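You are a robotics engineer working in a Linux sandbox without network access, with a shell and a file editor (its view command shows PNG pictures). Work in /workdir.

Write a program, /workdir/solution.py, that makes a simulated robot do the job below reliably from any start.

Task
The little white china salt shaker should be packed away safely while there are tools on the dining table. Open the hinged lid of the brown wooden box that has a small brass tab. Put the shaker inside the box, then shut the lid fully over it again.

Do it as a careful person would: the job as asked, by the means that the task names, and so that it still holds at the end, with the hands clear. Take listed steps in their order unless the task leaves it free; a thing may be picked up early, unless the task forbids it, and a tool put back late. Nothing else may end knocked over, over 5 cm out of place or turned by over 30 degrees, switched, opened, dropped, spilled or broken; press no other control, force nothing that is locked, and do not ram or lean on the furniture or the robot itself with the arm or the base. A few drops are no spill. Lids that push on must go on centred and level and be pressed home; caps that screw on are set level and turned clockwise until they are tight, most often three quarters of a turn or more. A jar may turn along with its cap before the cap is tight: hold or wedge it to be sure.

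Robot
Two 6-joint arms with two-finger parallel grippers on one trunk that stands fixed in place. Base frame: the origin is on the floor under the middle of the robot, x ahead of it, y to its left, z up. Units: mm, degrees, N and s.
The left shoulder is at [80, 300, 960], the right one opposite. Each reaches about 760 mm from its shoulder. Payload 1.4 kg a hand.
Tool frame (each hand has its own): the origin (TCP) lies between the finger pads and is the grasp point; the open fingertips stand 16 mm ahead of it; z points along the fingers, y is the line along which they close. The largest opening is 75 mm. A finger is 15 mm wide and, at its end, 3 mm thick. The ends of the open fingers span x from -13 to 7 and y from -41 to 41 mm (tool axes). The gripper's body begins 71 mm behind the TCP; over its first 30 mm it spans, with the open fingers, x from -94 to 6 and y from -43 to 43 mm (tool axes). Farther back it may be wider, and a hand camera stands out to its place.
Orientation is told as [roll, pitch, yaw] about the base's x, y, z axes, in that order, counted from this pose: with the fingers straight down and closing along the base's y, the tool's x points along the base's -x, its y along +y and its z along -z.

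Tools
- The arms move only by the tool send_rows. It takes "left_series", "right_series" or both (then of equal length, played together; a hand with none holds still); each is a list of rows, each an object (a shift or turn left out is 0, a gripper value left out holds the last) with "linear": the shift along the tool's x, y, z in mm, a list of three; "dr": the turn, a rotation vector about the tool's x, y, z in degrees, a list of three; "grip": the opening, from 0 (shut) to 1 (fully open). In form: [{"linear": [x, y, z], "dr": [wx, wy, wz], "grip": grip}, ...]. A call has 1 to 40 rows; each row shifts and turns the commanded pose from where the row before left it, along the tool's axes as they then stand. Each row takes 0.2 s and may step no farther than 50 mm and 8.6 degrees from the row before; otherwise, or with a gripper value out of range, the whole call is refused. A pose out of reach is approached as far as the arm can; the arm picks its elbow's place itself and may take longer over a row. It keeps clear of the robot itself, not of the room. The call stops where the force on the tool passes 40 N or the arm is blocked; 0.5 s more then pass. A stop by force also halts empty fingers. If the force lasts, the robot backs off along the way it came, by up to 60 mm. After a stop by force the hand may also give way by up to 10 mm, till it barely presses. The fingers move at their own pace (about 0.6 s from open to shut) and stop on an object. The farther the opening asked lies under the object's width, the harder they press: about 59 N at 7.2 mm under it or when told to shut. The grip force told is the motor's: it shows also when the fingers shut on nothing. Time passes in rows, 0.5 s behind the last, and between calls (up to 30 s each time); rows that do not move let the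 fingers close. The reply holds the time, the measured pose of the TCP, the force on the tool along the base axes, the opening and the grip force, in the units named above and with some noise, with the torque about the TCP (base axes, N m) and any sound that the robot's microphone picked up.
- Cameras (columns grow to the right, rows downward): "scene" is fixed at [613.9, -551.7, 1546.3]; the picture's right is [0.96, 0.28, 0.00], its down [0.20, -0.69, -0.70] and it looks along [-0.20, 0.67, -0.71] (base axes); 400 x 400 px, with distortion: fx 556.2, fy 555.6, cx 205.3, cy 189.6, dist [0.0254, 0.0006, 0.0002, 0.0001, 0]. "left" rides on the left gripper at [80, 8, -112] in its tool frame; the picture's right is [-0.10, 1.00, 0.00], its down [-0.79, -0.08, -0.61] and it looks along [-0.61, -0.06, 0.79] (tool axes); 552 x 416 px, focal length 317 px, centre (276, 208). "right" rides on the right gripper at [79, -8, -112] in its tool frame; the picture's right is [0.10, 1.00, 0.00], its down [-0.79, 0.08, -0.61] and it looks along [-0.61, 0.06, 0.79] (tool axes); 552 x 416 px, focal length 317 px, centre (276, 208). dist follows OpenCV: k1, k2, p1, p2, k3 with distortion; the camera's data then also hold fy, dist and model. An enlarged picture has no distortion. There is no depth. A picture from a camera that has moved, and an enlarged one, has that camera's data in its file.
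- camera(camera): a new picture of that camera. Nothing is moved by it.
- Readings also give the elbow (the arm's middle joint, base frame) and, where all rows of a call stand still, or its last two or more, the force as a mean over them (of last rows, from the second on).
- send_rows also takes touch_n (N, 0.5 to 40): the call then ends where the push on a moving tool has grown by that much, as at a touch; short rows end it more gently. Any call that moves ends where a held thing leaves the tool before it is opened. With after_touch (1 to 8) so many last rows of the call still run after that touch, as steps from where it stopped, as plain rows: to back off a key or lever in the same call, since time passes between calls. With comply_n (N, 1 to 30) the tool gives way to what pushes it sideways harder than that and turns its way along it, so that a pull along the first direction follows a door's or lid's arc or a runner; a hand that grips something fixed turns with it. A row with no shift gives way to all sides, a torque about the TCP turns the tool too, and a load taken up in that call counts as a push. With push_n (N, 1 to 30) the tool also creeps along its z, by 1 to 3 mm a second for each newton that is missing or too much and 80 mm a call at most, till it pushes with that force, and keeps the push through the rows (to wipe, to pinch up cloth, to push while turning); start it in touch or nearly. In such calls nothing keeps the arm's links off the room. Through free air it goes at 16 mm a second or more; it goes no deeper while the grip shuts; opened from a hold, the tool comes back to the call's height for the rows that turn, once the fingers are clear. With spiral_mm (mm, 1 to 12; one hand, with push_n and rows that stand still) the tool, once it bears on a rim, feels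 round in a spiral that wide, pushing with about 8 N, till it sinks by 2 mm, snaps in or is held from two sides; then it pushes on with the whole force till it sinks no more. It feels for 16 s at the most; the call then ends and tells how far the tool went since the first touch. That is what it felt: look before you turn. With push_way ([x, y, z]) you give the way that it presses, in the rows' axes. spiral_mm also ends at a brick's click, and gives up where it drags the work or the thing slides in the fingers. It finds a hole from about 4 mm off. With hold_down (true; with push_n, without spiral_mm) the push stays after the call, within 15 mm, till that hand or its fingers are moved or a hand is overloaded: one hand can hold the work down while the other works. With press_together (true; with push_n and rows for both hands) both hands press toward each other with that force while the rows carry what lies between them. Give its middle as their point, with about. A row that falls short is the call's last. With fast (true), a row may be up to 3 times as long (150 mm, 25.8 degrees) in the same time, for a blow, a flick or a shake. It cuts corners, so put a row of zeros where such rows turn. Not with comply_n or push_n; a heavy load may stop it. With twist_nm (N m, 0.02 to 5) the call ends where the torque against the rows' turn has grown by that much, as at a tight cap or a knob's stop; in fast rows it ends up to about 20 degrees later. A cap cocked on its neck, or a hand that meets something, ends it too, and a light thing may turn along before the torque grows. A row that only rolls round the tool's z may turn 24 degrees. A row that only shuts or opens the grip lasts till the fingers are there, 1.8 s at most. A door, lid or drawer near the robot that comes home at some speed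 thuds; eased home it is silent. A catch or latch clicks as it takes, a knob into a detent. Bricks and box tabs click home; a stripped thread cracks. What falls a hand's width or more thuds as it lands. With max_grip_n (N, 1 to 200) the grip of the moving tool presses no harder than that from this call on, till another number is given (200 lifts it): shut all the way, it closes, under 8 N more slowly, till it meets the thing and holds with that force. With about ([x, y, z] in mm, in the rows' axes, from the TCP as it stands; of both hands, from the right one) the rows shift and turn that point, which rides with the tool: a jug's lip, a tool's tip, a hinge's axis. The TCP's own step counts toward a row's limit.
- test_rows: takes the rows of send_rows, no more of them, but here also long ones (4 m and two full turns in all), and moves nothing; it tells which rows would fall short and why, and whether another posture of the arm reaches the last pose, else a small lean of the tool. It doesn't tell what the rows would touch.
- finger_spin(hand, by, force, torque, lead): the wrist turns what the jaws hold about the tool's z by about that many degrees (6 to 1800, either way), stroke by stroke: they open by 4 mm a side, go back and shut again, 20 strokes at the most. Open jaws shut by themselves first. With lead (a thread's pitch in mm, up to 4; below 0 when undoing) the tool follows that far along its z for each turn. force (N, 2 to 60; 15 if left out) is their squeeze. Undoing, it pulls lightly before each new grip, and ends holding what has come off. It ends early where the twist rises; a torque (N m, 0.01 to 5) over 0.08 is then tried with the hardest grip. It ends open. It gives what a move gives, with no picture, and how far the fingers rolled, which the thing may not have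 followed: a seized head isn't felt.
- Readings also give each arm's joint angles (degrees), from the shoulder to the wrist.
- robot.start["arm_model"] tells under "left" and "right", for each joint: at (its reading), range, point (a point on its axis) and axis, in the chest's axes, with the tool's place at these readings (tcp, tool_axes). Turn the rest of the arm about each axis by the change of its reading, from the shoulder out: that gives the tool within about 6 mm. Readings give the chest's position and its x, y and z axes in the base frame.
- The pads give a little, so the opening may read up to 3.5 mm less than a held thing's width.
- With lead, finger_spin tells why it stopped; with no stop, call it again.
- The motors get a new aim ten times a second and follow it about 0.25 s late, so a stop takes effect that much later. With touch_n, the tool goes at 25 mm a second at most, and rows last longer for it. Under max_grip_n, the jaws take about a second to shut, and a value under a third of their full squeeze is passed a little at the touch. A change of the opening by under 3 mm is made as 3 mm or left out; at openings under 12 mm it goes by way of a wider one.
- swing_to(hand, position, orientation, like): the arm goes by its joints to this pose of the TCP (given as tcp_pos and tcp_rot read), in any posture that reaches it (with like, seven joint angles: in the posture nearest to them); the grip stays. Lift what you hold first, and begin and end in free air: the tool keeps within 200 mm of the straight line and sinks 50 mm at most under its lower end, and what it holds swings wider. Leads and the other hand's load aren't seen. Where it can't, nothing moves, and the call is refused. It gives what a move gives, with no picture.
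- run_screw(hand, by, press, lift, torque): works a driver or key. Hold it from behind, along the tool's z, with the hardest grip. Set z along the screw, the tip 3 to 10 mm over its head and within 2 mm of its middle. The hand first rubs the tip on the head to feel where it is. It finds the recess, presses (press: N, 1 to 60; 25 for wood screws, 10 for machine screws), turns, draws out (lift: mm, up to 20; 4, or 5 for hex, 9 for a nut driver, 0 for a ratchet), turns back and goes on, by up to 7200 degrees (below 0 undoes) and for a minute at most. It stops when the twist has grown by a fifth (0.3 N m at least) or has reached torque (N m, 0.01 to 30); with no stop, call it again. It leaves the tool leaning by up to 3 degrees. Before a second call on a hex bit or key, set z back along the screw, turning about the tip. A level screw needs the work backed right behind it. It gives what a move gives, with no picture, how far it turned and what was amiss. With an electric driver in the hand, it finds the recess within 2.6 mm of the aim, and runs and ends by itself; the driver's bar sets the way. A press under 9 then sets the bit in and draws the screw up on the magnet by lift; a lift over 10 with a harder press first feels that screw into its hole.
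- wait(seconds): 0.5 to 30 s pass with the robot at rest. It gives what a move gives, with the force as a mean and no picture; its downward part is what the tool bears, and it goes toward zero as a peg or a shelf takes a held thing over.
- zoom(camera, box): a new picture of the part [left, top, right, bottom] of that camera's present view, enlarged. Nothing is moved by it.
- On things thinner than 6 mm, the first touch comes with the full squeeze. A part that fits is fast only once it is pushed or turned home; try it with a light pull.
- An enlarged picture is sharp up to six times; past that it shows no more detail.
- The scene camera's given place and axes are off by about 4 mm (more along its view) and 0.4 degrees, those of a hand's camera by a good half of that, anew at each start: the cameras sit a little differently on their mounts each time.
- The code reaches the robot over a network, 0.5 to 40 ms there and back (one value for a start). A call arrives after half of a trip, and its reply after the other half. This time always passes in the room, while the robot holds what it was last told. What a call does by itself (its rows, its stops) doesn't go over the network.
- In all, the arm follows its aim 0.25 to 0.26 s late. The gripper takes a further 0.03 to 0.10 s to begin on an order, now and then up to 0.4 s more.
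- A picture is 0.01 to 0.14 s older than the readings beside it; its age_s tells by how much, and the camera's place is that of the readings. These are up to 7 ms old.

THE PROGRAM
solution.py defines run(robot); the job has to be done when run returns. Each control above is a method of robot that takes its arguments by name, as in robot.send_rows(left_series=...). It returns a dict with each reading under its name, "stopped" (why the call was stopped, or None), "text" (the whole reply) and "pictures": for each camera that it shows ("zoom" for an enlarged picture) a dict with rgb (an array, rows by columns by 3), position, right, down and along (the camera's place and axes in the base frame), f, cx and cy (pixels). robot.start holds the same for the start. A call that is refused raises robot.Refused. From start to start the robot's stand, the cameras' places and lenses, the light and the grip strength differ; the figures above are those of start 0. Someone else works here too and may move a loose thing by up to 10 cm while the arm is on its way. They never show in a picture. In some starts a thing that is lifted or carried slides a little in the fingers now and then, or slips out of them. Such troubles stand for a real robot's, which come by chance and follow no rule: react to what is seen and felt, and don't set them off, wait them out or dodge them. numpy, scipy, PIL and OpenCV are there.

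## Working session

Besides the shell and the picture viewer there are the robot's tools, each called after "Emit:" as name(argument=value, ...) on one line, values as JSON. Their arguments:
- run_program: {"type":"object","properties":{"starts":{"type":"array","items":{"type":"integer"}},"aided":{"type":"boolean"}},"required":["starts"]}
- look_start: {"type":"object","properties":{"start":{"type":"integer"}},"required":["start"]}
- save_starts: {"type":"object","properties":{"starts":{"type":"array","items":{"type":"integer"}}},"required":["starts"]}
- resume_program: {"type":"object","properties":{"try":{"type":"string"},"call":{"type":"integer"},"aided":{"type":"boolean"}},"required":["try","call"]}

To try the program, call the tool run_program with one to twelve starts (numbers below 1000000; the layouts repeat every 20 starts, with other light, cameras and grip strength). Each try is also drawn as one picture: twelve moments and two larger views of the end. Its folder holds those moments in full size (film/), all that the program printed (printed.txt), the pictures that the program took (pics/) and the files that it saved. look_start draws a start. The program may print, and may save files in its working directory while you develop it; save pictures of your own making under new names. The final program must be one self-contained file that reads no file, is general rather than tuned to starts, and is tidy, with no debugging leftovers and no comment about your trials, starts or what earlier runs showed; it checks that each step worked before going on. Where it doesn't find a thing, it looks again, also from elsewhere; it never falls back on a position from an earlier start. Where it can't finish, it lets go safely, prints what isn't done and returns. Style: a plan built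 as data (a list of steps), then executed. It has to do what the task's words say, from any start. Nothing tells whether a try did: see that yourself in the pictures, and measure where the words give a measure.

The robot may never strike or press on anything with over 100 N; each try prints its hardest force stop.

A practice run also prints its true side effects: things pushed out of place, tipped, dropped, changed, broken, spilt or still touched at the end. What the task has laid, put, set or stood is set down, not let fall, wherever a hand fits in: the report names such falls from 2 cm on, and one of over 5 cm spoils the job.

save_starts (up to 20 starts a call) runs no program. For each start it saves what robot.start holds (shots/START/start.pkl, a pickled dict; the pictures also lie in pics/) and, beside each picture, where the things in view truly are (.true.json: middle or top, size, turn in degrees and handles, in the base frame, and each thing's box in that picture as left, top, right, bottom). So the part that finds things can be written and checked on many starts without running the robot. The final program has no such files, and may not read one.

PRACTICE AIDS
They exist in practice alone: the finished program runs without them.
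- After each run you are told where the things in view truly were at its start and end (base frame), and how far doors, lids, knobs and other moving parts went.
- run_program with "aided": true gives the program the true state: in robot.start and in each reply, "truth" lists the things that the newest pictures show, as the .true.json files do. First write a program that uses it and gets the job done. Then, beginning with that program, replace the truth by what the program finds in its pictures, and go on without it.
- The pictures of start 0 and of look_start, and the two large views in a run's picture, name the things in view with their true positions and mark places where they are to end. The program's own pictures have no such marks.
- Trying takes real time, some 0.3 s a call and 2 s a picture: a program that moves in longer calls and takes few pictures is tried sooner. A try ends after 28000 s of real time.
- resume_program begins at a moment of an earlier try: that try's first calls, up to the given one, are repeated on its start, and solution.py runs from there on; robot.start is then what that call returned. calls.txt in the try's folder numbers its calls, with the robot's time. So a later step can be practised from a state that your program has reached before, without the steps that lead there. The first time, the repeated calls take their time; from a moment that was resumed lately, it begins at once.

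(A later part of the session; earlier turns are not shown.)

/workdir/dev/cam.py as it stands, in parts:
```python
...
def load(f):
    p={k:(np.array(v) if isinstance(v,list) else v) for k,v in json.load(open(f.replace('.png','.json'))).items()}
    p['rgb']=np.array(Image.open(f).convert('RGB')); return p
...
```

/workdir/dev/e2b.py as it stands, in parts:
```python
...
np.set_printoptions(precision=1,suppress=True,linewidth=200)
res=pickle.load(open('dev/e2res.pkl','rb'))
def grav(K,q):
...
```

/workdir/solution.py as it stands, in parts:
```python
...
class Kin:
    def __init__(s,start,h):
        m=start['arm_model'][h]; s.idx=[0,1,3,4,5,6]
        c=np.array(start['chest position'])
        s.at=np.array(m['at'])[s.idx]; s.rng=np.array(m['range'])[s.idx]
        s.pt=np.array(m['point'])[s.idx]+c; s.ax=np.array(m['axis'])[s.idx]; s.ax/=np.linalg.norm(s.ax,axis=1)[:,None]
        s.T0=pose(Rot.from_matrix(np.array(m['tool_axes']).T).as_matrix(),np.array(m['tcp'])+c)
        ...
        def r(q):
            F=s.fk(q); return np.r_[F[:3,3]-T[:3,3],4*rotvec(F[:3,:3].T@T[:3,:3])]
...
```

View /workdir/dev/m.png

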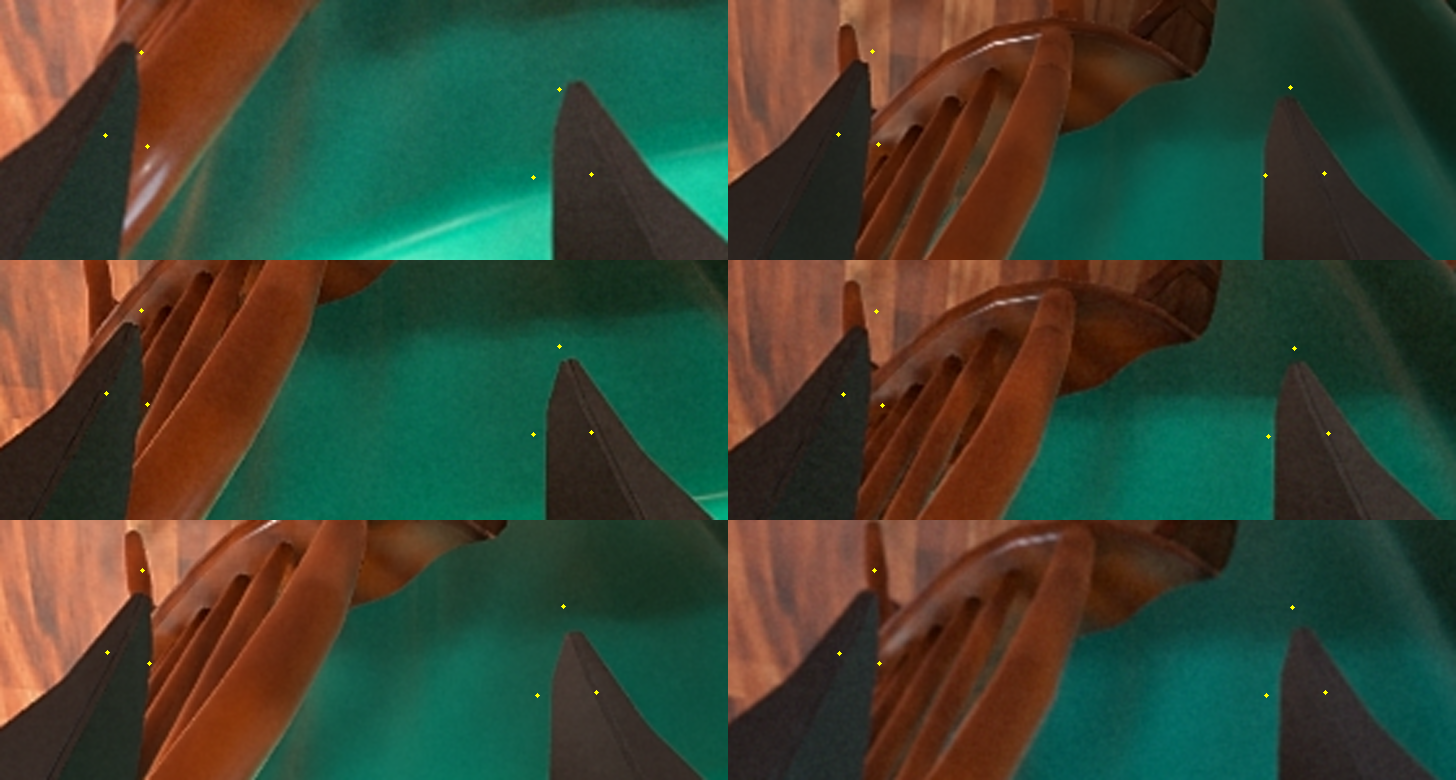

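```bash
cd /workdir; mkdir -p parts
cat > parts/10_geometry.py <<'E'
import cv2
import numpy as np
from scipy.spatial.transform import Rotation

# ---------------------------------------------------------------- geometry

FINGERS_DOWN = np.diag([-1.0, 1.0, -1.0])
UP = np.array([0.0, 0.0, 1.0])


def rot(vector):
    """Rotation matrix of a rotation vector in degrees."""
    return cv2.Rodrigues(np.radians(np.asarray(vector, float)))[0]


def rotvec(matrix):
    return Rotation.from_matrix(matrix).as_rotvec(degrees=True)


def pose(matrix=np.eye(3), place=(0, 0, 0)):
    out = np.eye(4)
    out[:3, :3], out[:3, 3] = matrix, place
    return out


def inv(frame):
    return pose(frame[:3, :3].T, -frame[:3, :3].T @ frame[:3, 3])


def apply(frame, points):
    return np.asarray(points, float) @ frame[:3, :3].T + frame[:3, 3]


def shifted(frame, by):
    """The same frame moved along the base axes."""
    return pose(frame[:3, :3], frame[:3, 3] + by)


def unit(vectors):
    return vectors / (np.linalg.norm(vectors, axis=-1, keepdims=True) + 1e-12)


def difference(a, b):
    """Shift (mm) and turn (degrees), in base axes, that lead from frame a to frame b."""
    return np.r_[b[:3, 3] - a[:3, 3], rotvec(b[:3, :3] @ a[:3, :3].T)]


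def between(a, b, share):
    step = difference(a, b) * share
    return pose(rot(step[3:]) @ a[:3, :3], a[:3, 3] + step[:3])


def aimed(heading, tilt, roll=0.0):
    """Tool axes with the fingers tilted up from straight down toward a heading."""
    return rot([0, 0, heading]) @ rot([0, -tilt, 0]) @ FINGERS_DOWN @ rot([0, 0, roll])


def grid(*axes):
    return np.stack(np.meshgrid(*axes, indexing="ij"), -1).reshape(-1, len(axes)).astype(float)


class Chain:
    """Kinematics of one arm."""

    JOINTS = [0, 1, 3, 4, 5, 6]

    def __init__(self, start, side):
        model = start["arm_model"][side]
        chest = pose(np.array(start["chest axes"]).T, start["chest position"])
        self.home = np.array(model["at"])[self.JOINTS]
        self.limits = np.array(model["range"])[self.JOINTS]
        self.points = apply(chest, np.array(model["point"])[self.JOINTS])
        self.axes = unit(np.array(model["axis"])[self.JOINTS] @ chest[:3, :3].T)
        axes = Rotation.from_matrix(np.array(model["tool_axes"]).T).as_matrix()
        self.tool = chest @ pose(axes, model["tcp"])

    def links(self, angles):
        frames = [np.eye(4)]
        for point, axis, turn in zip(self.points, self.axes, angles - self.home):
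            matrix = rot(axis * turn)
            frames.append(frames[-1] @ pose(matrix, point - matrix @ point))
        return np.array(frames[1:])

    def forward(self, angles):
        return self.links(angles)[-1] @ self.tool

    def solve(self, goal, angles):
        """Joint angles for a tool pose, and by how much (mm) they miss it."""
        weight = np.array([1, 1, 1, 4, 4, 4])
        low, high = self.limits.T.copy()
        low[2] = 18.0
        for _ in range(25):
            links = self.links(angles)
            tool = links[-1] @ self.tool
            miss = difference(tool, goal) * weight
            if np.linalg.norm(miss) < 0.02:
                break
            axes = np.einsum("nij,nj->ni", links[:, :3, :3], self.axes)
            points = np.einsum("nij,nj->ni", links[:, :3, :3], self.points) + links[:, :3, 3]
            jacobian = np.c_[np.radians(np.cross(axes, tool[:3, 3] - points)), axes].T * weight[:, None]
            step = np.linalg.solve(jacobian.T @ jacobian + 0.02 * np.eye(6), jacobian.T @ miss)
            angles = np.clip(angles + step * min(1, 25 / np.abs(step).max()), low, high)
        return angles, np.linalg.norm(miss)


E
cat > parts/30_vision.py <<'E'
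# ---------------------------------------------------------------- pictures

def sample(image, pixels):
    """Bilinear look-up at an array of (column, row) places."""
    flat = np.float32(pixels).reshape(-1, 2)
    padded = np.vstack([flat, np.zeros((1024 - len(flat) % 1024, 2), np.float32)]).reshape(-1, 1024, 2)
    values = cv2.remap(image, padded, None, cv2.INTER_LINEAR, borderMode=cv2.BORDER_REPLICATE)
    return values.reshape((-1,) + image.shape[2:])[:len(flat)].reshape(pixels.shape[:-1] + image.shape[2:])


def ramp(values, zero, one):
    return np.clip((values - zero) / (one - zero), 0, 1)


class View:
    """An undistorted picture, its camera and its colour classes."""

    def __init__(self, picture):
        self.f = picture["f"]
        self.centre = np.array([picture["cx"], picture["cy"]]) - 0.5
        self.rgb = picture["rgb"]
        if picture.get("dist") is not None:
            ideal = np.array([[self.f, 0, self.centre[0]], [0, self.f, self.centre[1]], [0, 0, 1]])
            lens = ideal.copy()
            lens[1, 1] = picture.get("fy", self.f)
            self.rgb = cv2.undistort(self.rgb, lens, np.array(picture["dist"], float), None, ideal)
        axes = np.c_[picture["right"], picture["down"], picture["along"]]
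        self.camera = pose(Rotation.from_matrix(axes).as_matrix(), picture["position"])
        self.log = cv2.GaussianBlur(np.log(np.float32(self.rgb) + 20), (0, 0), 0.8)
        red, green, blue = cv2.split(self.log)
        self.cloth = ramp(green - red, 0.25, 0.5) * ramp(green, 3.7, 4.0)
        self.wood = ramp(red - green, -0.15, 0.05) * ramp(red - green, 0.75, 0.6) * ramp(green - blue, 0.05, 0.15)
        self.free = np.zeros(red.shape, np.float32)
        self.free[3:-3, 3:-3] = 1
        self.ridges = None

    def pixels(self, points):
        """Where points given in the camera's frame show."""
        return self.centre + self.f * points[..., :2] / np.maximum(points[..., 2:], 1.0)

    def rays(self, pixels):
        return np.concatenate([(pixels - self.centre) / self.f, np.ones(pixels.shape[:-1] + (1,))], -1)

    def hide(self, points, margin=4):
        """Rules out what the convex hull of these points (camera frame) covers."""
        hull = cv2.convexHull(np.int32(np.round(self.pixels(points))))
        cv2.fillConvexPoly(self.free, hull, 0)
        cv2.polylines(self.free, [hull], True, 0, 2 * margin)

    def edge_near(self, pixels, normals):
        """How much of an edge across these normals lies within a few pixels, from 0 to 1."""
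        if self.ridges is None:
            smooth = cv2.GaussianBlur(self.log, (0, 0), 1.0)
            across, down = cv2.Sobel(smooth, -1, 1, 0) / 8, cv2.Sobel(smooth, -1, 0, 1) / 8
            slopes = [np.linalg.norm(across * np.float32(np.cos(a)) + down * np.float32(np.sin(a)), axis=2)
                      for a in np.arange(8) * np.pi / 8]
            sharp = [ramp(slopes[k] - 1.5 * slopes[(k + 4) % 8], 0.01, 0.06) for k in range(8)]
            self.ridges = np.array([cv2.GaussianBlur(cv2.dilate(s, np.ones((3, 3))), (0, 0), 2) for s in sharp])
        way = np.int32(np.round(np.arctan2(normals[..., 1], normals[..., 0]) * 8 / np.pi)) % 8
        column = np.clip(np.int32(pixels[..., 0] + 0.5), 0, self.free.shape[1] - 1)
        row = np.clip(np.int32(pixels[..., 1] + 0.5), 0, self.free.shape[0] - 1)
        return self.ridges[way, row, column]


class Outline:
    """Points on the edges that a model should show, in the camera's frame."""

    def __init__(self, points, along, outward, weight, polarity=0.0):
        self.points, self.along, self.outward = points, along, outward
        self.weight = weight * np.ones(len(points))
        self.polarity = polarity * np.ones(len(points))

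    def drawn(self, view):
        """Pixels, outward normals and weights; hidden points weigh nothing."""
        pixels = view.pixels(self.points)
        tangent = view.pixels(self.points + self.along) - pixels
        length = np.linalg.norm(tangent, axis=1)
        normals = unit(tangent[:, ::-1] * [1, -1])
        outward = view.pixels(self.points + self.outward) - pixels
        normals *= np.where((normals * outward).sum(1) < 0, -1, 1)[:, None]
        seen = (sample(view.free, pixels) > 0.99) & (self.points[:, 2] > 25)
        spacing = np.minimum(1, 1.5 * length * self.points[:, 2] / view.f)
        return pixels, normals, self.weight * seen * spacing


def edge_offsets(view, pixels, normals, polarity, reach):
    """Distance along each normal to the most likely edge, and how clear that edge is."""
    steps = np.arange(-reach - 1.5, reach + 1.6, 0.5)
    sideways = np.array([-3, -1.5, 0, 1.5, 3])[:, None] * (normals[:, ::-1] * [1, -1])[:, None, None]
    line = pixels[:, None] + steps[:, None] * normals[:, None]
    colours = sample(view.log, line[:, :, None] + sideways).mean(2)
    change = colours[:, :-4] - colours[:, 4:]
    steps, line = steps[2:-2], line[:, 2:-2]
    strength = np.linalg.norm(change, axis=2)
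    allowed = (change.sum(2) * polarity[:, None] >= 0) * (1 - sample(view.cloth, line - 2.5 * normals[:, None]))
    before, here, after = strength[:, :-2], strength[:, 1:-1], strength[:, 2:]
    clear = (here >= before) * (here > after) * ramp(here, 0.05, 0.3) * allowed[:, 1:-1]
    best = (clear * np.exp(-(steps[1:-1] / reach) ** 2)).argmax(1)
    at = np.arange(len(best)), best
    fine = 0.25 * (before[at] - after[at]) / np.minimum(before[at] - 2 * here[at] + after[at], -1e-6)
    return steps[1:-1][best] + np.clip(fine, -0.5, 0.5), clear[at]


def fit_outline(view, outline_at, mean, cover, starts=3, draws=1500):
    """Updates a Gaussian belief so that the model's outline lies on the picture's edges.

    Returns the new mean and covariance and the share of the outline that was found.
    """
    def slopes(state, pixels):
        nudged = [view.pixels(outline_at(state + step).points) for step in 0.01 * np.eye(len(state))]
        return (np.stack(nudged, -1) - pixels[..., None]) / 0.01

    pixels, normals, weight = outline_at(mean).drawn(view)
    if weight.sum() < 8:
        return mean, cover, 0.0
    shown = np.flatnonzero(weight)
    shown = shown[::len(shown) // 150 + 1]
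    random = np.random.default_rng(0)
    guesses = random.standard_normal((draws, len(mean))) @ np.linalg.cholesky(cover).T
    guesses *= np.linspace(0, 1.5, draws)[:, None] ** 0.5
    moved = pixels[shown] + np.einsum("nik,gk->gni", slopes(mean, pixels)[shown], guesses)
    inside = sample(view.cloth, moved - 4 * normals[shown])
    score = ((view.edge_near(moved, normals[shown]) * (1 - inside) - 0.5 * inside) * sample(view.free, moved)) @ weight[shown]
    stiffness = np.linalg.inv(cover)
    results = []
    for _ in range(starts):
        pick = score.argmax()
        score[np.abs(((moved - moved[pick]) * normals[shown]).sum(2)).mean(1) < 3] = -np.inf
        state = mean + guesses[pick]
        for turn, reach in enumerate((10, 8, 6, 4, 3, 2.5, 2.5)):
            outline = outline_at(state)
            pixels, across, weight_now = outline.drawn(view)
            if turn % 3 == 0:
                motion = slopes(state, pixels)
            use = weight_now > 0
            offset, clear = edge_offsets(view, pixels[use], across[use], outline.polarity[use], reach)
            jacobian = np.einsum("ni,nik->nk", across[use], motion[use])
            step = np.zeros(len(state))
            for _ in range(5):
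                left = offset - jacobian @ step
                trust = weight_now[use] * clear / (1 + (left / max(1.2, reach / 3)) ** 2) ** 2 / EDGE_NOISE ** 2
                information = stiffness + jacobian.T @ (trust[:, None] * jacobian)
                step = np.linalg.solve(information, jacobian.T @ (trust * offset) + stiffness @ (mean - state))
            state = state + step
        found = weight_now[use] @ (ramp(clear, 0, 0.4) * ramp(np.abs(left), 2, 0.7))
        share = found / max(weight_now.sum(), 0.6 * weight.sum())
        surprise = (state - mean) @ stiffness @ (state - mean)
        results.append((share - 0.002 * surprise, state, np.linalg.inv(information), share))
    return max(results, key=lambda result: result[0])[1:]


E
cat > parts/20_shapes.py <<'E'
# ---------------------------------------------------------------- shapes

# The box's frame: origin under its middle, x along the hinge, the tab toward -y.
BODY = np.array([[-75, -50, 0], [75, 50, 90.0]])
HOLLOW = np.array([[-69, -44, 6], [69, 44, 90.0]])
LID = np.array([[-75, -50, 91], [75, 50, 99.0]])
TAB = np.array([[-16, -68, 91.5], [16, -50, 98.5]])
LABEL = np.array([[-42, -50.3, 23], [42, -50.3, 47]])
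HINGE = np.array([0, 50, 99.0])
LID_OPEN = 100.0
ROUNDING = 1.5
EDGE_NOISE = 2.5


def lid_frame(angle):
    """Carries the shut lid to this opening angle, in the box's frame."""
    matrix = rot([-angle, 0, 0])
    return pose(matrix, HINGE - matrix @ HINGE)


def walls():
    blocks = []
    for axis, end in ((0, 0), (0, 1), (1, 0), (1, 1), (2, 0)):
        block = BODY.copy()
        block[1 - end, axis] = HOLLOW[end, axis]
        blocks.append(block)
    return blocks


def block_edges(block, rounding, step=4.0):
    """Rows of (point on the rounding's axis, one face normal, the other) along a block's edges."""
    inner, axes, rows = block + [[rounding], [-rounding]], np.eye(3), []
    for k in range(3):
        i, j = (k + 1) % 3, (k + 2) % 3
        count = int(round((inner[1, k] - inner[0, k]) / step))
        for a, b, share in grid([0, 1], [0, 1], (np.arange(count) + 0.5) / max(count, 1)):
            point = np.zeros(3)
            point[[i, j, k]] = inner[int(a), i], inner[int(b), j], inner[0, k] + share * np.ptp(inner[:, k])
            rows.append([point, axes[i] * (2 * a - 1), axes[j] * (2 * b - 1)])
    return np.array(rows)


def blocked(eye, points, blocks):
    """Which points are hidden from the eye by any of these blocks."""
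    blocks = np.array(blocks) + [[0.9], [-0.9]]
    crossing = (blocks[:, :, None] - eye) / (points - eye + 1e-9)
    enter, leave = crossing.min(1).max(2), crossing.max(1).min(2)
    return ((enter < leave) & (enter < 1) & (leave > 0)).any(0)


def edge_contour(edges, eye, rounding):
    """Where rounded edges show from the eye: points, directions, outward normals and weights."""
    centre, first, second = edges.transpose(1, 0, 2)
    sight, along, corner = eye - centre, np.cross(first, second), (first + second) / 2 ** 0.5
    facing = 1 * ((sight * first).sum(1) > rounding) + ((sight * second).sum(1) > rounding)
    rim = unit(np.cross(along, sight))
    rim *= np.sign((rim * corner).sum(1))[:, None]
    outward = np.where(facing[:, None] == 1, rim, corner)
    return centre + rounding * outward, along, outward, np.array([0, 1, 0.15])[facing]


WALLS = walls()
BODY_EDGES = block_edges(BODY, ROUNDING)
LID_EDGES = np.vstack([block_edges(LID, ROUNDING), block_edges(TAB, ROUNDING, 2.5)])
LABEL_EDGES = block_edges(LABEL, 0)
LABEL_EDGES = LABEL_EDGES[LABEL_EDGES[:, 1:, 1].sum(1) < 0]
MOUTH_EDGES = block_edges(HOLLOW, 0)
MOUTH_EDGES = MOUTH_EDGES[MOUTH_EDGES[:, 1:, 2].sum(1) > 0] * [[1, 1, 1], [-1, -1, 1], [-1, -1, 1]]


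def box_outline(box, angle):
    """Outline of the box, given its frame in the camera's frame and its lid's angle."""
    eye, lid = inv(box)[:3, 3], lid_frame(angle)
    points, along, outward, weight = edge_contour(LID_EDGES, apply(inv(lid), eye), ROUNDING)
    seam = (LID_EDGES[:, 0, 2] < LID[:, 2].mean()) & (LID_EDGES[:, 0, 1] > LID[0, 1]) & (LID_EDGES[:, 1:, 2].sum(1) < 0)
    parts = [(apply(lid, points), along @ lid[:3, :3].T, outward @ lid[:3, :3].T, weight * ~(seam & (angle < 8)))]
    points, along, outward, weight = edge_contour(BODY_EDGES, eye, ROUNDING)
    top = BODY_EDGES[:, 1:, 2].sum(1) > 0
    parts.append((points, along, outward, np.where(top, (weight > 0) * 0.5 * (angle > 8), weight)))
    points, along, outward, weight = edge_contour(MOUTH_EDGES, eye, 0)
    parts.append((points, along, outward, (weight > 0) * 0.5 * (angle > 8)))
    points, first, second = LABEL_EDGES.transpose(1, 0, 2)
    facing = unit(eye - LABEL.mean(0))[1] < -0.15
    parts.append((points, np.cross(first, second), (first + second) * [1, 0, 1], np.full(len(points), 1.0 * facing)))
    points, along, outward, weight = map(np.concatenate, zip(*parts))
    weight *= ~blocked(eye, points, WALLS) & ~blocked(apply(inv(lid), eye), apply(inv(lid), points), [LID, TAB])
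    polarity = np.arange(len(points)) >= len(points) - len(LABEL_EDGES)
    return Outline(apply(box, points), along @ box[:3, :3].T, outward @ box[:3, :3].T, weight, polarity)


def hand_parts(opening):
    """Convex pieces of the hand that its camera sees, in the tool's frame."""
    parts = [grid([7, -94], [-55, 55], [-57, -100])]
    for side in (-1, 1):
        inner = opening / 2
        tip = grid([7, -13], [inner, inner + 4], [17])
        base = grid([7, -90], [inner, inner + 33], [-62])
        parts.append(np.vstack([tip, base]) * [1, side, 1])
    return parts


E
cat > dev/lib.py <<'E'
import glob, pickle, json, sys, os
from PIL import Image
for _f in sorted(glob.glob('/workdir/parts/*.py')): exec(compile(open(_f).read(),_f,'exec'))
np.set_printoptions(precision=1,suppress=True,linewidth=200)
OFF={0:0,1:100,2:50,3:0,4:100,5:50,6:0,7:100,8:50,9:100,10:50,11:100,12:50,13:100,14:50,15:50,16:50,17:50,18:50,19:50}
def show(v,outline,sc=1,im=None,col=(255,255,0)):
    im=cv2.resize(v.rgb,None,fx=sc,fy=sc,interpolation=cv2.INTER_CUBIC) if im is None else im
    u,n,w=outline.drawn(v)
    for a in u[w>0]: cv2.circle(im,tuple(((a+.5)*sc).astype(int)),int(sc>1),col,-1)
    return im
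def sheet(ims,cols,f='/workdir/dev/m.png',labels=None):
    h=max(i.shape[0] for i in ims); w=max(i.shape[1] for i in ims); M=np.zeros((h*-(-len(ims)//cols),w*cols,3),np.uint8)
    for k,i in enumerate(ims):
        i=np.ascontiguousarray(i)
        if labels: cv2.putText(i,str(labels[k]),(3,14),0,.45,(0,0,0),3); cv2.putText(i,str(labels[k]),(3,14),0,.45,(255,255,255),1)
        M[k//cols*h:k//cols*h+i.shape[0],k%cols*w:k%cols*w+i.shape[1]]=i
    Image.fromarray(M).save(f)
E
cat > dev/e2d.py <<'E'
exec(open('dev/lib.py').read())
import time
old=pickle.load(open('dev/e2res.pkl','rb')); res={}
for st in (3,5,7,8):
  L=pickle.load(open(f'runs/005_start{st}/log.pkl','rb')); B=pose(place=[580+OFF[st],-60,760]); res[st]=[]; x=np.zeros(6); t0=time.time()
  for i,(tag,T,q,p,t) in enumerate(L):
    v=View(p); Mc=inv(T)@v.camera
    for P in hand_parts(75): v.hide(apply(inv(Mc),P))
    f=lambda x: box_outline(inv(T@pose(rot(x[:3]),x[3:])@Mc)@B,0)
    x,C,ql=fit_outline(v,f,x,np.diag(np.array([3,3,3,10,10,10.])**2))
    res[st].append((T,q,x,np.sqrt(np.diag(C)),ql,Mc))
    if st==7: print(st,f'{tag:10}','Erot',x[:3],'Et',x[3:],round(ql,2),'vs old',x-old[st][i][2],'sd',np.sqrt(np.diag(C)))
  print(time.time()-t0,np.round([r[4] for r in res[st]],2)*100)
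pickle.dump(res,open('dev/e2res2.pkl','wb'))
E
python3 dev/e2d.py; sed -i 's/e2res.pkl/e2res2.pkl/' dev/e2b.py; python3 dev/e2b.py | grep -v -e '+grav' -e '+back' -e 'offs  '
```

```text
2.9223170280456543 [72. 41. 91. 77. 89. 90. 86. 86. 90. 94. 94. 97. 99. 94. 96. 89. 96.]
3.008146286010742 [92. 64. 94. 70. 77. 94. 73. 74. 64. 86. 92. 96. 87. 94. 89. 75. 85.]
7 15/10/0    Erot [-1.9 -2.7  1. ] Et [ 1.8  4.9 -4.2] 0.91 vs old [ -1.    3.1  -0.6 -12.3  -6.5 -13.1] sd [0.5 0.6 0.5 2.5 2.8 3. ]
7 30/20/0    Erot [-1.2 -3.1  0.9] Et [ 3.7  3.9 -3.5] 0.8 vs old [ -0.5   2.9  -0.5 -10.9  -3.   -7.1] sd [0.5 0.5 0.4 1.7 2.1 1.5]
7 0/25/0     Erot [-2.1 -3.   1.6] Et [ 6.4  4.8 -4. ] 0.97 vs old [ 0.1 -0.8 -0.1  1.2  0.4  3.4] sd [0.5 0.4 0.3 1.3 1.3 1. ]
7 20/35/0    Erot [-1.4 -3.8  1.1] Et [ 4.5  6.2 -4.6] 0.74 vs old [-0.4 -0.6  0.1  0.7 -1.2  2.8] sd [0.4 0.4 0.3 1.  1.2 1. ]
7 40/40/0    Erot [-0.1 -4.8  0.7] Et [ 4.1  5.2 -7.1] 0.83 vs old [-0.3 -0.7  0.   1.4 -0.8  2.1] sd [0.4 0.3 0.3 1.  1.2 0.7]
7 5/45/0     Erot [-2.  -3.1  1.8] Et [-0.   5.6 -8.7] 0.94 vs old [-0.   0.1 -0.1 -1.  -0.2  1.5] sd [0.7 0.4 0.4 1.  1.5 1. ]
7 25/55/0    Erot [-1.  -5.6  1.9] Et [ 4.8  5.4 -9.5] 0.74 vs old [-0.3 -1.6  1.   5.9 -0.2  4.6] sd [0.5 0.4 0.4 1.5 1.7 1.1]
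7 10/55/0    Erot [-1.6 -4.2  1.6] Et [ -1.    0.7 -12.2] 0.81 vs old [-0.  -0.5  1.1  3.6  0.4  2.4] sd [0.5 0.4 0.4 1.6 2.1 1.2]
7 0/65/0     Erot [-2.1 -3.7  2.5] Et [ -4.    1.  -12.2] 0.69 vs old [-0.6 -0.7  0.4  1.5 -1.8  1.6] sd [0.6 0.7 0.7 2.6 2.1 1.2]
7 20/50/30   Erot [-2.1 -3.   1.3] Et [ -0.3   9.  -11.6] 0.9 vs old [-0.3  0.6  0.  -3.  -1.   1.6] sd [0.6 0.5 0.5 1.5 2.  1.3]
7 20/60/45   Erot [-3.1 -2.   0.8] Et [  0.1  10.8 -13.4] 0.92 vs old [ 0.2 -0.2 -0.1 -0.1  0.3  2.3] sd [0.6 0.6 0.5 2.1 2.2 1.5]
7 25/70/70   Erot [-3.5 -0.9  0.4] Et [  3.9  14.4 -15. ] 0.94 vs old [ 0.4 -0.   0.2 -0.9  1.1  1.7] sd [0.5 0.6 0.6 2.  1.8 1.2]
7 25/80/90   Erot [-3.6  0.3  0.1] Et [  8.5  14.6 -15.8] 0.97 vs old [ 0.2 -0.1  0.1 -0.6  0.6  1.9] sd [0.5 0.6 0.5 2.  1.8 1.2]
7 35/80/90   Erot [-2.9  0.2 -0.6] Et [  9.5  16.3 -16.7] 0.91 vs old [ 0.5  0.7  0.5 -4.2  2.7  0.2] sd [0.5 0.5 0.5 2.2 2.4 1.8]
7 15/75/90   Erot [-3.6  0.1  0.8] Et [  4.9  13.7 -15.6] 0.92 vs old [ 0.1 -0.1  0.  -0.3  0.   2. ] sd [0.4 0.5 0.4 1.8 1.6 1.1]
7 20/45/-30  Erot [ 0.4 -4.3  1.9] Et [ 1.8  0.2 -8.6] 0.87 vs old [-1.3 -1.1  1.   4.1 -3.6  4.4] sd [0.4 0.3 0.3 1.  1.5 0.9]
7 15/10/0    Erot [-0.7 -4.3  2.1] Et [ -5.2  10.5 -13. ] 0.89 vs old [ 0.3  0.7 -0.4 -2.7 -0.7 -1.6] sd [0.5 0.6 0.5 1.7 1.9 2.2]
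3.022692918777466 [91. 80. 97. 74. 83. 94. 74. 81. 69. 90. 92. 94. 97. 91. 92. 87. 89.]
3.1329708099365234 [91. 70. 85. 74. 82. 94. 77. 78. 71. 91. 98. 93. 92. 96. 90. 81. 76.]
3 fk vs read [0.4 0.9 0.9]
  offs+mount rms [0.4 0.6 0.3 5.6 1.9 3.4] dq [-0.5 -1.7  1.9 -2.9 -1.9  1.3] mount [-0.6  0.3  0.1  2.  -1.8 -2.4] g  b 
  all        rms [0.3 0.5 0.3 4.7 1.9 3.9] dq [-0.5 -2.5  1.6 -2.2 -1.9  1.3] mount [-0.6  0.2  0.1  1.7 -1.3 -3.5] g [-0.   1.5  0.1 -4.9  0.8  0. ] b [-0.  -0.  -0.1 -0.1  0.  -0.1]
5 fk vs read [0.5 0.7 0.8]
  offs+mount rms [0.4 0.4 0.5 1.4 1.7 1.3] dq [-1.2 -0.7  1.7 -1.6 -3.1 -0.7] mount [-0.1 -0.2 -0.3  3.4 -1.1  1. ] g  b 
  all        rms [0.4 0.4 0.5 1.1 1.4 0.8] dq [-1.2 -1.5  1.  -2.  -3.  -0.7] mount [-0.1 -0.2 -0.3  3.1 -1.  -0.4] g [ 0.   1.2  0.6  4.6 -1.5  0. ] b [-0.1 -0.  -0.  -0.   0.1 -0.2]
7 fk vs read [0.4 0.8 0.9]
  offs+mount rms [0.3 0.6 0.5 3.9 2.2 1.5] dq [-0.6 -1.9  2.8 -3.9 -1.5  0.9] mount [-0.9  0.2  0.1  4.6 -4.8 -7.2] g  b 
  all        rms [0.2 0.6 0.4 2.3 1.7 1. ] dq [-0.5 -2.2  1.4 -2.1 -1.8  1. ] mount [ -1.2  -0.   -0.1   3.4  -2.9 -11.2] g [ 0.   1.3  0.4 -9.2  0.7 -0. ] b [-0.2  0.  -0.1 -0.  -0.1 -0.3]
8 fk vs read [0.7 0.5 0.7]
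  offs+mount rms [0.3 0.3 0.4 1.3 1.3 0.8] dq [-0.6  0.2 -0.1  1.6 -0.9 -1. ] mount [-0.  -0.4 -0.3 -0.  -4.   0.1] g  b 
  all        rms [0.3 0.3 0.4 0.9 1.2 0.7] dq [-0.7  0.2 -0.9  0.7 -0.9 -1. ] mount [ 0.  -0.3 -0.2  0.  -3.6 -1.1] g [-0.   0.2  0.9  6.7 -4.2 -0. ] b [-0.  -0.  -0.  -0.   0.1 -0.1]
```

```bash
cd /workdir; cat > dev/e2e.py <<'E'
exec(open('dev/lib.py').read())
res=pickle.load(open('dev/e2res2.pkl','rb')); outs=[];lab=[]
for i,(T,q,x,sd,ql,Mc) in enumerate(res[3]): print(i,q.round(),x[:3],x[3:],'world',T[:3,:3]@x[:3],T[:3,:3]@x[3:],T[:3,3].round(),round(ql,2))
for st,i in ((3,1),(5,1),(7,3),(7,6),(5,8),(3,3)):
    L=pickle.load(open(f'runs/005_start{st}/log.pkl','rb')); tag,T,q,p,t=L[i]; v=View(p); x=res[st][i][2]; Mc=inv(T)@v.camera
    Tcb=inv(T@pose(rot(x[:3]),x[3:])@Mc)@pose(place=[580+OFF[st],-60,760]); c=v.pixels(apply(Tcb,[0,0,50])).astype(int)
    im=show(v,box_outline(Tcb,0),2)
    x0=int(np.clip(2*c[0]-250,0,604)); y0=int(np.clip(2*c[1]-220,0,392)); outs.append(im[y0:y0+440,x0:x0+500]); lab.append(f'{st} {tag}')
sheet(outs,3,labels=lab)
E
python3 dev/e2e.py
```

```text
0 [21. 58. 30. 83. 91.  6.] [ 0.4 -5.6  4. ] [-11.8   8.6 -20.8] world [ 1.6 -5.3 -4. ] [ 6.1 10.4 22.3] [ 508. -129.  922.] 0.72
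1 [20. 38. 68. 55. 87. -8.] [-2.1 -1.2  0.9] [ 16.2   6.1 -16.2] world [ 2.6  0.  -0.2] [-21.   -4.8  10.1] [ 500. -134.  915.] 0.41
2 [ 32.  38.  67.  54. 103.  30.] [-2.3 -1.8  2.2] [-0.2  8.2 -1.3] world [ 3.  -1.7 -1. ] [-0.4  8.2  1.3] [480. -52. 927.] 0.91
3 [ 25.  16. 105.  25.  93.   4.] [-2.2 -2.8  1.8] [-3.   6.2 -3.8] world [ 3.6 -1.7 -0.2] [-1.8  5.9  4.8] [ 457. -124.  916.] 0.77
4 [ 14.  23.  98.  22.  74. -20.] [-0.5 -4.3  1.3] [-0.6  5.2 -3.5] world [ 3.7 -2.5 -0.7] [-4.7  2.8  3.1] [ 512. -152.  916.] 0.89
5 [ 34.  11. 118.  10. 110.  22.] [-2.7 -2.3  2.7] [-2.5  6.1 -5.4] world [ 4.1 -2.  -0. ] [-2.6  5.9  5.6] [432. -97. 906.] 0.9
6 [ 17.  -3. 136.  -7.  84.  -5.] [-1.6 -3.5  1.2] [-4.6  4.2 -8.8] world [ 3.2 -2.3  0.7] [-5.9  1.9  8.9] [ 434. -170.  924.] 0.86
7 [ 19.  -1. 135.  -8.  97.   5.] [-2.4 -3.3  2.3] [-3.8  0.2 -7.8] world [ 3.8 -2.7  0.6] [-4.1 -0.5  7.6] [ 446. -186.  923.] 0.86
8 [ 31.  10. 139. -30. 118.  14.] [-2.5 -2.5  2.6] [-7.   2.  -8.4] world [ 3.4 -2.5  1.1] [-4.7  2.   9.9] [ 457. -142.  897.] 0.9
9 [ 32.   6. 132.  -6. 100.  38.] [-2.7 -1.7  2.1] [-3.   8.8 -6.8] world [ 3.3 -1.8 -0.2] [-2.7  5.7  9.7] [412. -79. 895.] 0.94
10 [ 38.   7. 132. -17. 105.  54.] [-2.9 -1.2  1.8] [-0.9 10.8 -7.3] world [ 3.1 -2.   0.1] [-4.4  5.8 10.8] [425. -31. 928.] 0.94
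11 [ 25.   9. 147. -46.  90.  70.] [-3.1  0.   1.5] [  0.   15.  -10.6] world [ 2.8 -1.9  0.5] [-6.9  2.6 16.8] [438. -81. 925.] 0.97
12 [ 25.  20. 150. -70.  90.  90.] [-3.3  0.9  1. ] [  3.   14.1 -11.3] world [ 2.4 -2.6  0.7] [-9.2 -0.9 15.8] [448. -71. 937.] 0.99
13 [ 17.  26. 151. -77.  72.  87.] [-2.9  1.1  0.7] [  5.4  15.1 -10.6] world [ 2.4 -1.9  0.9] [-9.5 -0.1 16.7] [436. -88. 913.] 0.94
14 [ 28.  11. 141. -46. 102.  93.] [-3.4  1.   1.4] [  1.2  11.7 -11.6] world [ 2.4 -2.9  0.7] [-8.1 -0.8 14.4] [478. -73. 964.] 0.96
15 [ 23.  18. 106.  11.  92. -27.] [-0.7 -4.   2.1] [-2.2  0.7 -4.8] world [ 4.2 -1.9  0.3] [-2.8  0.8  4.5] [ 512. -134.  929.] 0.89
16 [26. 45. 53. 72. 92. 11.] [-1.5 -2.4  1.8] [-0.9  8.3  2.2] world [ 2.4 -1.9 -1.5] [-0.9  8.3 -2. ] [470. -98. 928.] 0.96
```

View /workdir/dev/m.png

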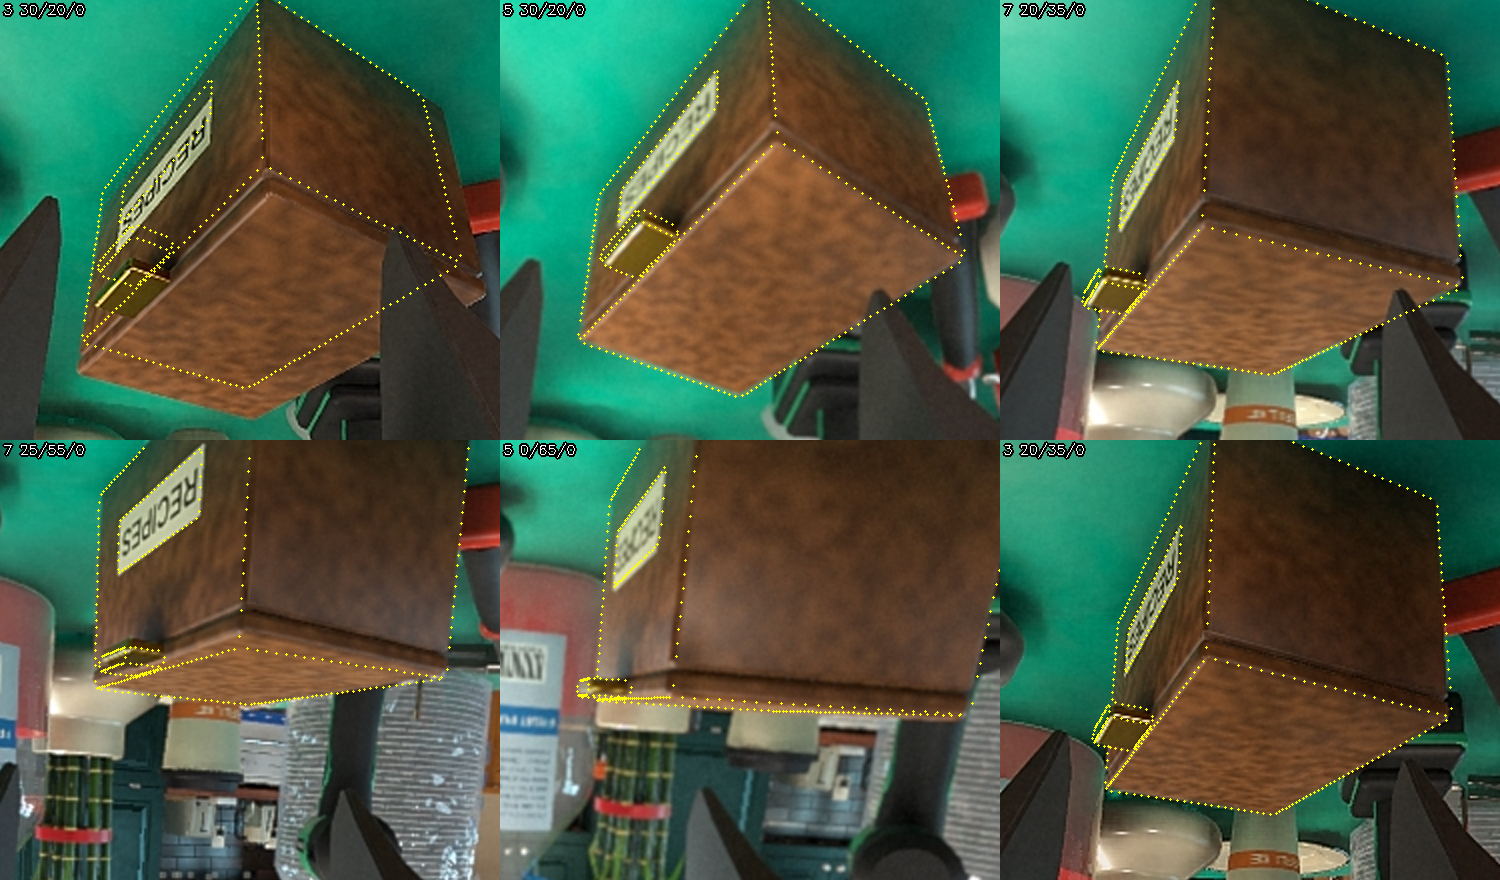

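```bash
cd /workdir; cat > dev/e2f.py <<'E'
exec(open('dev/lib.py').read())
np.set_printoptions(precision=2)
res=pickle.load(open('dev/e2res2.pkl','rb'))
B0,L0,LB0=BODY_EDGES.copy(),LID_EDGES.copy(),LABEL_EDGES.copy(); nl=len(block_edges(LID,ROUNDING)); r0=ROUNDING
names='round lidtop lidx lidfront tabw tabout tabtop tabbot labw labtop labbot'.split()
def setd(d):
    global BODY_EDGES,LID_EDGES,LABEL_EDGES,ROUNDING
    ROUNDING=r0+d[0]; BODY_EDGES=B0.copy(); BODY_EDGES[:,0]-=d[0]*(B0[:,1]+B0[:,2])
    LID_EDGES=L0.copy(); N=L0[:,1]+L0[:,2]; LID_EDGES[:,0]-=d[0]*N
    LID_EDGES[:nl,0]+=np.c_[N[:nl,0]*d[2],-d[3]*(N[:nl,1]<0),d[1]*(N[:nl,2]>0)]
    LID_EDGES[nl:,0]+=np.c_[N[nl:,0]*d[4],-d[5]*(N[nl:,1]<0),d[6]*(N[nl:,2]>0)-d[7]*(N[nl:,2]<0)]
    LABEL_EDGES=LB0.copy(); N=LB0[:,1]+LB0[:,2]; LABEL_EDGES[:,0]+=np.c_[N[:,0]*d[8],0*N[:,0],d[9]*(N[:,2]>0)-d[10]*(N[:,2]<0)]
d=np.zeros(11)
for rep in range(2):
  D=np.eye(11)*1.5**2
  for st in (3,5,7,8):
    L=pickle.load(open(f'runs/005_start{st}/log.pkl','rb')); B=pose(place=[580+OFF[st],-60,760])
    for i,(tag,T,q,p,t) in enumerate(L):
        if res[st][i][4]<.68 or i in(0,16): continue
        v=View(p); Mc=inv(T)@v.camera
        for P in hand_parts(75): v.hide(apply(inv(Mc),P))
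        def f(x): setd(x[6:]); return box_outline(inv(T@pose(rot(x[:3]),x[3:6])@Mc)@B,0)
        C=np.zeros((17,17)); C[:6,:6]=np.diag([1,1,1,9,9,9.]); C[6:,6:]=D
        x,C,ql=fit_outline(v,f,np.r_[res[st][i][2],d],C,starts=1,draws=2); d=x[6:]; D=C[6:,6:]
  print(dict(zip(names,d.round(2).tolist()))); print(np.sqrt(np.diag(D)))
E
python3 dev/e2f.py
```

```text
{'round': -0.11, 'lidtop': 0.19, 'lidx': -0.08, 'lidfront': 0.22, 'tabw': -0.29, 'tabout': -0.9, 'tabtop': -0.06, 'tabbot': -0.9, 'labw': 0.06, 'labtop': 2.34, 'labbot': -0.79}
[0.32 0.2  0.3  0.17 0.43 0.36 0.26 0.46 0.34 0.26 0.29]
{'round': -0.08, 'lidtop': 0.29, 'lidx': -0.15, 'lidfront': 0.21, 'tabw': -0.24, 'tabout': -1.28, 'tabtop': 0.04, 'tabbot': -0.84, 'labw': -0.03, 'labtop': 2.6, 'labbot': -0.96}
[0.32 0.2  0.3  0.17 0.42 0.36 0.25 0.38 0.34 0.26 0.28]
```

```bash
cd /workdir; python3 - <<'E'
import re
f='parts/20_shapes.py'; s=open(f).read()
s=s.replace("TAB = np.array([[-16, -68, 91.5], [16, -50, 98.5]])","TAB = np.array([[-16, -67, 92.2], [16, -50, 98.5]])").replace("[[-42, -50.3, 23], [42, -50.3, 47]]","[[-42, -50.3, 24], [42, -50.3, 49.5]]").replace("[75, 50, 99.0]])","[75, 50, 99.2]])")
s+='''FINGER_PROFILE = np.array([[-32, 0, -8], [-13, 0, 12], [-5, 0, 16], [5, 0, 16], [6, 3, 15], [6, 9, -8], [6, 16, -27.0]])


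def finger_outline(tool, opening):
    """Outline of the two fingertips, given the tool's frame in the camera's frame."""
    points, along, outward = [], [], []
    for side in (-1, 1):
        corners = (FINGER_PROFILE + [0, opening / 2, 0]) * [1, side, 1]
        middle = np.array([-5, side * (opening / 2 + 3), -15])
        for a, b, count in zip(corners, corners[1:], (8, 4, 4, 2, 8, 6)):
            line = a + (b - a) * ((np.arange(count) + 0.5) / count)[:, None]
            points.append(line)
            along.append(np.tile(unit(b - a), (count, 1)))
            outward.append(unit(line - middle))
    points, along, outward = map(np.concatenate, (points, along, outward))
    return Outline(apply(tool, points), along @ tool[:3, :3].T, outward @ tool[:3, :3].T, 2.0)


'''
open(f,'w').write(s)
f='parts/30_vision.py'; s=open(f).read()
a=s.index("    shown = np.flatnonzero(weight)"); b=s.index("    stiffness = np.linalg.inv(cover)")
s=s[:a]+'''    shown = np.flatnonzero(weight)
    shown = shown[::len(shown) // 120 + 1]
    spread, random = np.linalg.cholesky(cover), np.random.default_rng(0)
    motion, facing = slopes(mean, pixels)[shown] @ spread, normals[shown]
    rim = (weight[shown] > 0.5) & (outline_at(mean).polarity[shown] == 0)
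    guesses = random.standard_normal((draws, len(mean))) * np.linspace(0, 2, draws)[:, None] ** 0.5
    for jitter in (0.45, 0.25, 0.12, 0):
        moved = pixels[shown] + np.tensordot(guesses, motion, (1, 2))
        spilt = sample(view.cloth, moved - 4 * facing)
        merit = view.edge_near(moved, facing) * (1 - spilt) - 0.5 * spilt
        merit += 0.3 * rim * (sample(view.cloth, moved + 4 * facing) - sample(view.wood, moved + 4 * facing))
        score = (merit * sample(view.free, moved)) @ weight[shown] / weight[shown].sum() - 0.002 * (guesses ** 2).sum(1)
        if jitter:
            kept = guesses[np.argsort(-score)[:draws // 20]]
            guesses = np.vstack([kept, np.repeat(kept, 19, 0) + jitter * random.standard_normal((19 * len(kept), len(mean)))])
    guesses = guesses @ spread.T
'''+s[b:]
s=s.replace("* normals[shown]).sum(2)).mean(1) < 3] = -np.inf","* facing).sum(2)).mean(1) < 2] = -np.inf").replace("draws=1500","draws=1000")
open(f,'w').write(s)
E
cat > dev/fing2.py <<'E'
exec(open('dev/lib.py').read())
np.set_printoptions(precision=2)
F0=FINGER_PROFILE.copy(); free=[(0,0),(1,0),(1,2),(2,2),(3,0),(3,2),(4,1),(4,2),(5,1),(6,1)]
def setd(d):
    global FINGER_PROFILE
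    FINGER_PROFILE=F0.copy()
    for (i,k),x in zip(free,d): FINGER_PROFILE[i,k]+=x
d=np.zeros(len(free))
for rep in range(3):
  D=np.eye(len(d))*2**2; xs=[]; outs=[]
  for i in range(20):
   for h in('right','left'):
    s=pickle.load(open(f'shots/{i}/start.pkl','rb')); v=View(s['pictures'][h]); T=pose(Rotation.from_euler('xyz',s[h+'_tcp_rot'],degrees=True).as_matrix()@FINGERS_DOWN,s[h+'_tcp_pos']); M=inv(T)@v.camera
    def f(x): setd(x[3:]); return finger_outline(inv(shifted(M,x[:3])),75)
    C=np.zeros((3+len(d),)*2); C[:3,:3]=np.eye(3)*2.4**2; C[3:,3:]=D
    x,C,ql=fit_outline(v,f,np.r_[0,0,0,d],C,starts=1,draws=200); d=x[3:]; D=C[3:,3:]; xs.append(np.r_[x[:3],ql])
    if h=='right' and i in(0,1,4,9): outs.append(show(v,f(x),3)[3*135:3*250,3*140:3*420])
  xs=np.array(xs); setd(d); print(FINGER_PROFILE.round(1).tolist(),'R',xs[::2].mean(0),xs[::2].std(0),'L',xs[1::2].mean(0),xs[1::2].std(0),xs[:,3].min())
sheet(outs,2)
for st in (3,5,7,8):
    L=pickle.load(open(f'runs/005_start{st}/log.pkl','rb')); xs=[]
    for tag,T,q,p,t in L:
        v=View(p); M=inv(T)@v.camera
        x,C,ql=fit_outline(v,lambda x:finger_outline(inv(shifted(M,x)),75),np.zeros(3),np.eye(3)*2.5**2,starts=1,draws=200); xs.append(np.r_[x,ql,M[:3,3]])
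    xs=np.array(xs); print(st,np.median(xs,0),xs.std(0))
E
python3 dev/fing2.py; python3 dev/e2d.py | grep '^[0-9]\.';  python3 dev/e2b.py | grep -v -e '+grav' -e '+back' -e 'offs  '
```

```text
[[-25.4, 0.0, -8.0], [-10.4, 0.0, 9.5], [-5.0, 0.0, 15.4], [6.1, 0.0, 15.5], [6.0, 3.2, 14.5], [6.0, 6.9, -8.0], [6.0, 13.9, -27.0]] R [0.76 0.53 0.94 0.85] [2.24 1.56 1.72 0.08] L [-0.87  0.04  1.71  0.84] [2.46 1.38 2.36 0.1 ] 0.5711452068652981
[[-23.6, 0.0, -8.0], [-10.7, 0.0, 9.2], [-5.0, 0.0, 15.0], [6.0, 0.0, 15.0], [6.0, 3.0, 13.6], [6.0, 6.5, -8.0], [6.0, 13.3, -27.0]] R [0.35 0.64 0.22 0.95] [2.39 1.56 2.07 0.04] L [-1.25 -0.04  1.05  0.94] [2.48 1.42 2.64 0.03] 0.8210865440731666
[[-23.5, 0.0, -8.0], [-11.0, 0.0, 8.9], [-5.0, 0.0, 14.9], [6.0, 0.0, 14.8], [6.0, 2.9, 13.3], [6.0, 6.4, -8.0], [6.0, 13.1, -27.0]] R [ 0.26  0.65 -0.05  0.95] [2.39 1.56 2.03 0.04] L [-1.32 -0.04  0.79  0.94] [2.48 1.42 2.63 0.04] 0.8240087091243851
3 [  -1.31    1.88    3.99    0.93   79.2    -7.08 -113.14] [0.49 0.51 0.26 0.03 0.5  0.48 0.3 ]
5 [  -0.77    2.47    3.65    0.91   79.1    -8.05 -113.23] [0.5  0.8  0.58 0.04 0.39 0.69 0.33]
7 [   2.51    1.72    0.39    0.9    78.24   -7.91 -112.64] [0.6  1.01 0.57 0.04 0.51 0.87 0.54]
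8 [   2.78   -1.18   -0.14    0.95   78.84   -7.56 -112.52] [0.5  0.43 0.42 0.04 0.45 0.44 0.43]
3.2503163814544678 [80. 82. 93. 80. 94. 95. 94. 92. 94. 95. 97. 96. 99. 96. 98. 95. 96.]
3.2258665561676025 [86. 68. 95. 77. 85. 93. 81. 82. 73. 89. 92. 96. 89. 94. 90. 83. 85.]
3.253591775894165 [92. 82. 98. 79. 89. 96. 86. 91. 75. 94. 93. 94. 98. 91. 96. 93. 89.]
3.3532063961029053 [92. 75. 93. 79. 88. 95. 86. 82. 79. 94. 98. 96. 93. 98. 93. 88. 83.]
3 fk vs read [0.4 0.9 0.9]
  offs+mount rms [0.3 0.6 0.3 5.1 1.5 3.4] dq [-0.2 -1.7  2.3 -3.4 -1.4  1.5] mount [-0.3  0.2  0.1  2.  -0.7 -1.3] g  b 
  all        rms [0.3 0.4 0.2 3.9 1.3 2.1] dq [-0.1 -3.4  2.2 -3.  -1.4  1.5] mount [-0.4  0.2  0.1  1.4 -0.9 -1.9] g [-0.   2.2 -0.2 -0.8  3.6  0. ] b [-0.  -0.1 -0.  -0.1  0.  -0.1]
5 fk vs read [0.5 0.7 0.8]
  offs+mount rms [0.4 0.3 0.4 1.2 1.5 1.3] dq [-1.1 -0.8  1.8 -1.6 -3.  -0.7] mount [-0.  -0.2 -0.3  3.  -0.9  1.3] g  b 
  all        rms [0.4 0.3 0.4 0.9 1.3 0.7] dq [-1.1 -1.7  1.2 -1.9 -3.  -0.6] mount [-0.1 -0.2 -0.3  2.5 -0.8  0.4] g [ 0.   1.2  0.6  3.5 -0.8  0. ] b [-0.   0.   0.   0.   0.1 -0.2]
7 fk vs read [0.4 0.8 0.9]
  offs+mount rms [0.2 0.3 0.3 4.2 1.9 1.5] dq [-0.3 -2.   2.9 -3.9 -1.1  0.9] mount [-0.6  0.3  0.1  3.5 -3.3 -6.4] g  b 
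  all        rms [0.2 0.4 0.3 2.3 1.3 1. ] dq [-0.3 -2.8  2.2 -2.6 -1.4  0.9] mount [-0.9  0.1 -0.   2.8 -2.6 -9.1] g [-0.   1.4 -0.2 -6.5  1.6 -0. ] b [-0.1  0.  -0.  -0.  -0.  -0.2]
8 fk vs read [0.7 0.5 0.7]
  offs+mount rms [0.3 0.2 0.3 1.  1.  0.5] dq [-0.5  0.1 -0.   1.6 -0.8 -0.9] mount [ 0.  -0.3 -0.2 -0.6 -3.6  0.5] g  b 
  all        rms [0.3 0.2 0.3 0.6 1.  0.4] dq [-0.5  0.1 -0.6  0.7 -0.7 -0.9] mount [ 0.1 -0.3 -0.2 -0.6 -3.5 -0.4] g [-0.   0.2  0.7  6.4 -2.5 -0. ] b [-0.  -0.   0.  -0.   0.1 -0.1]
```

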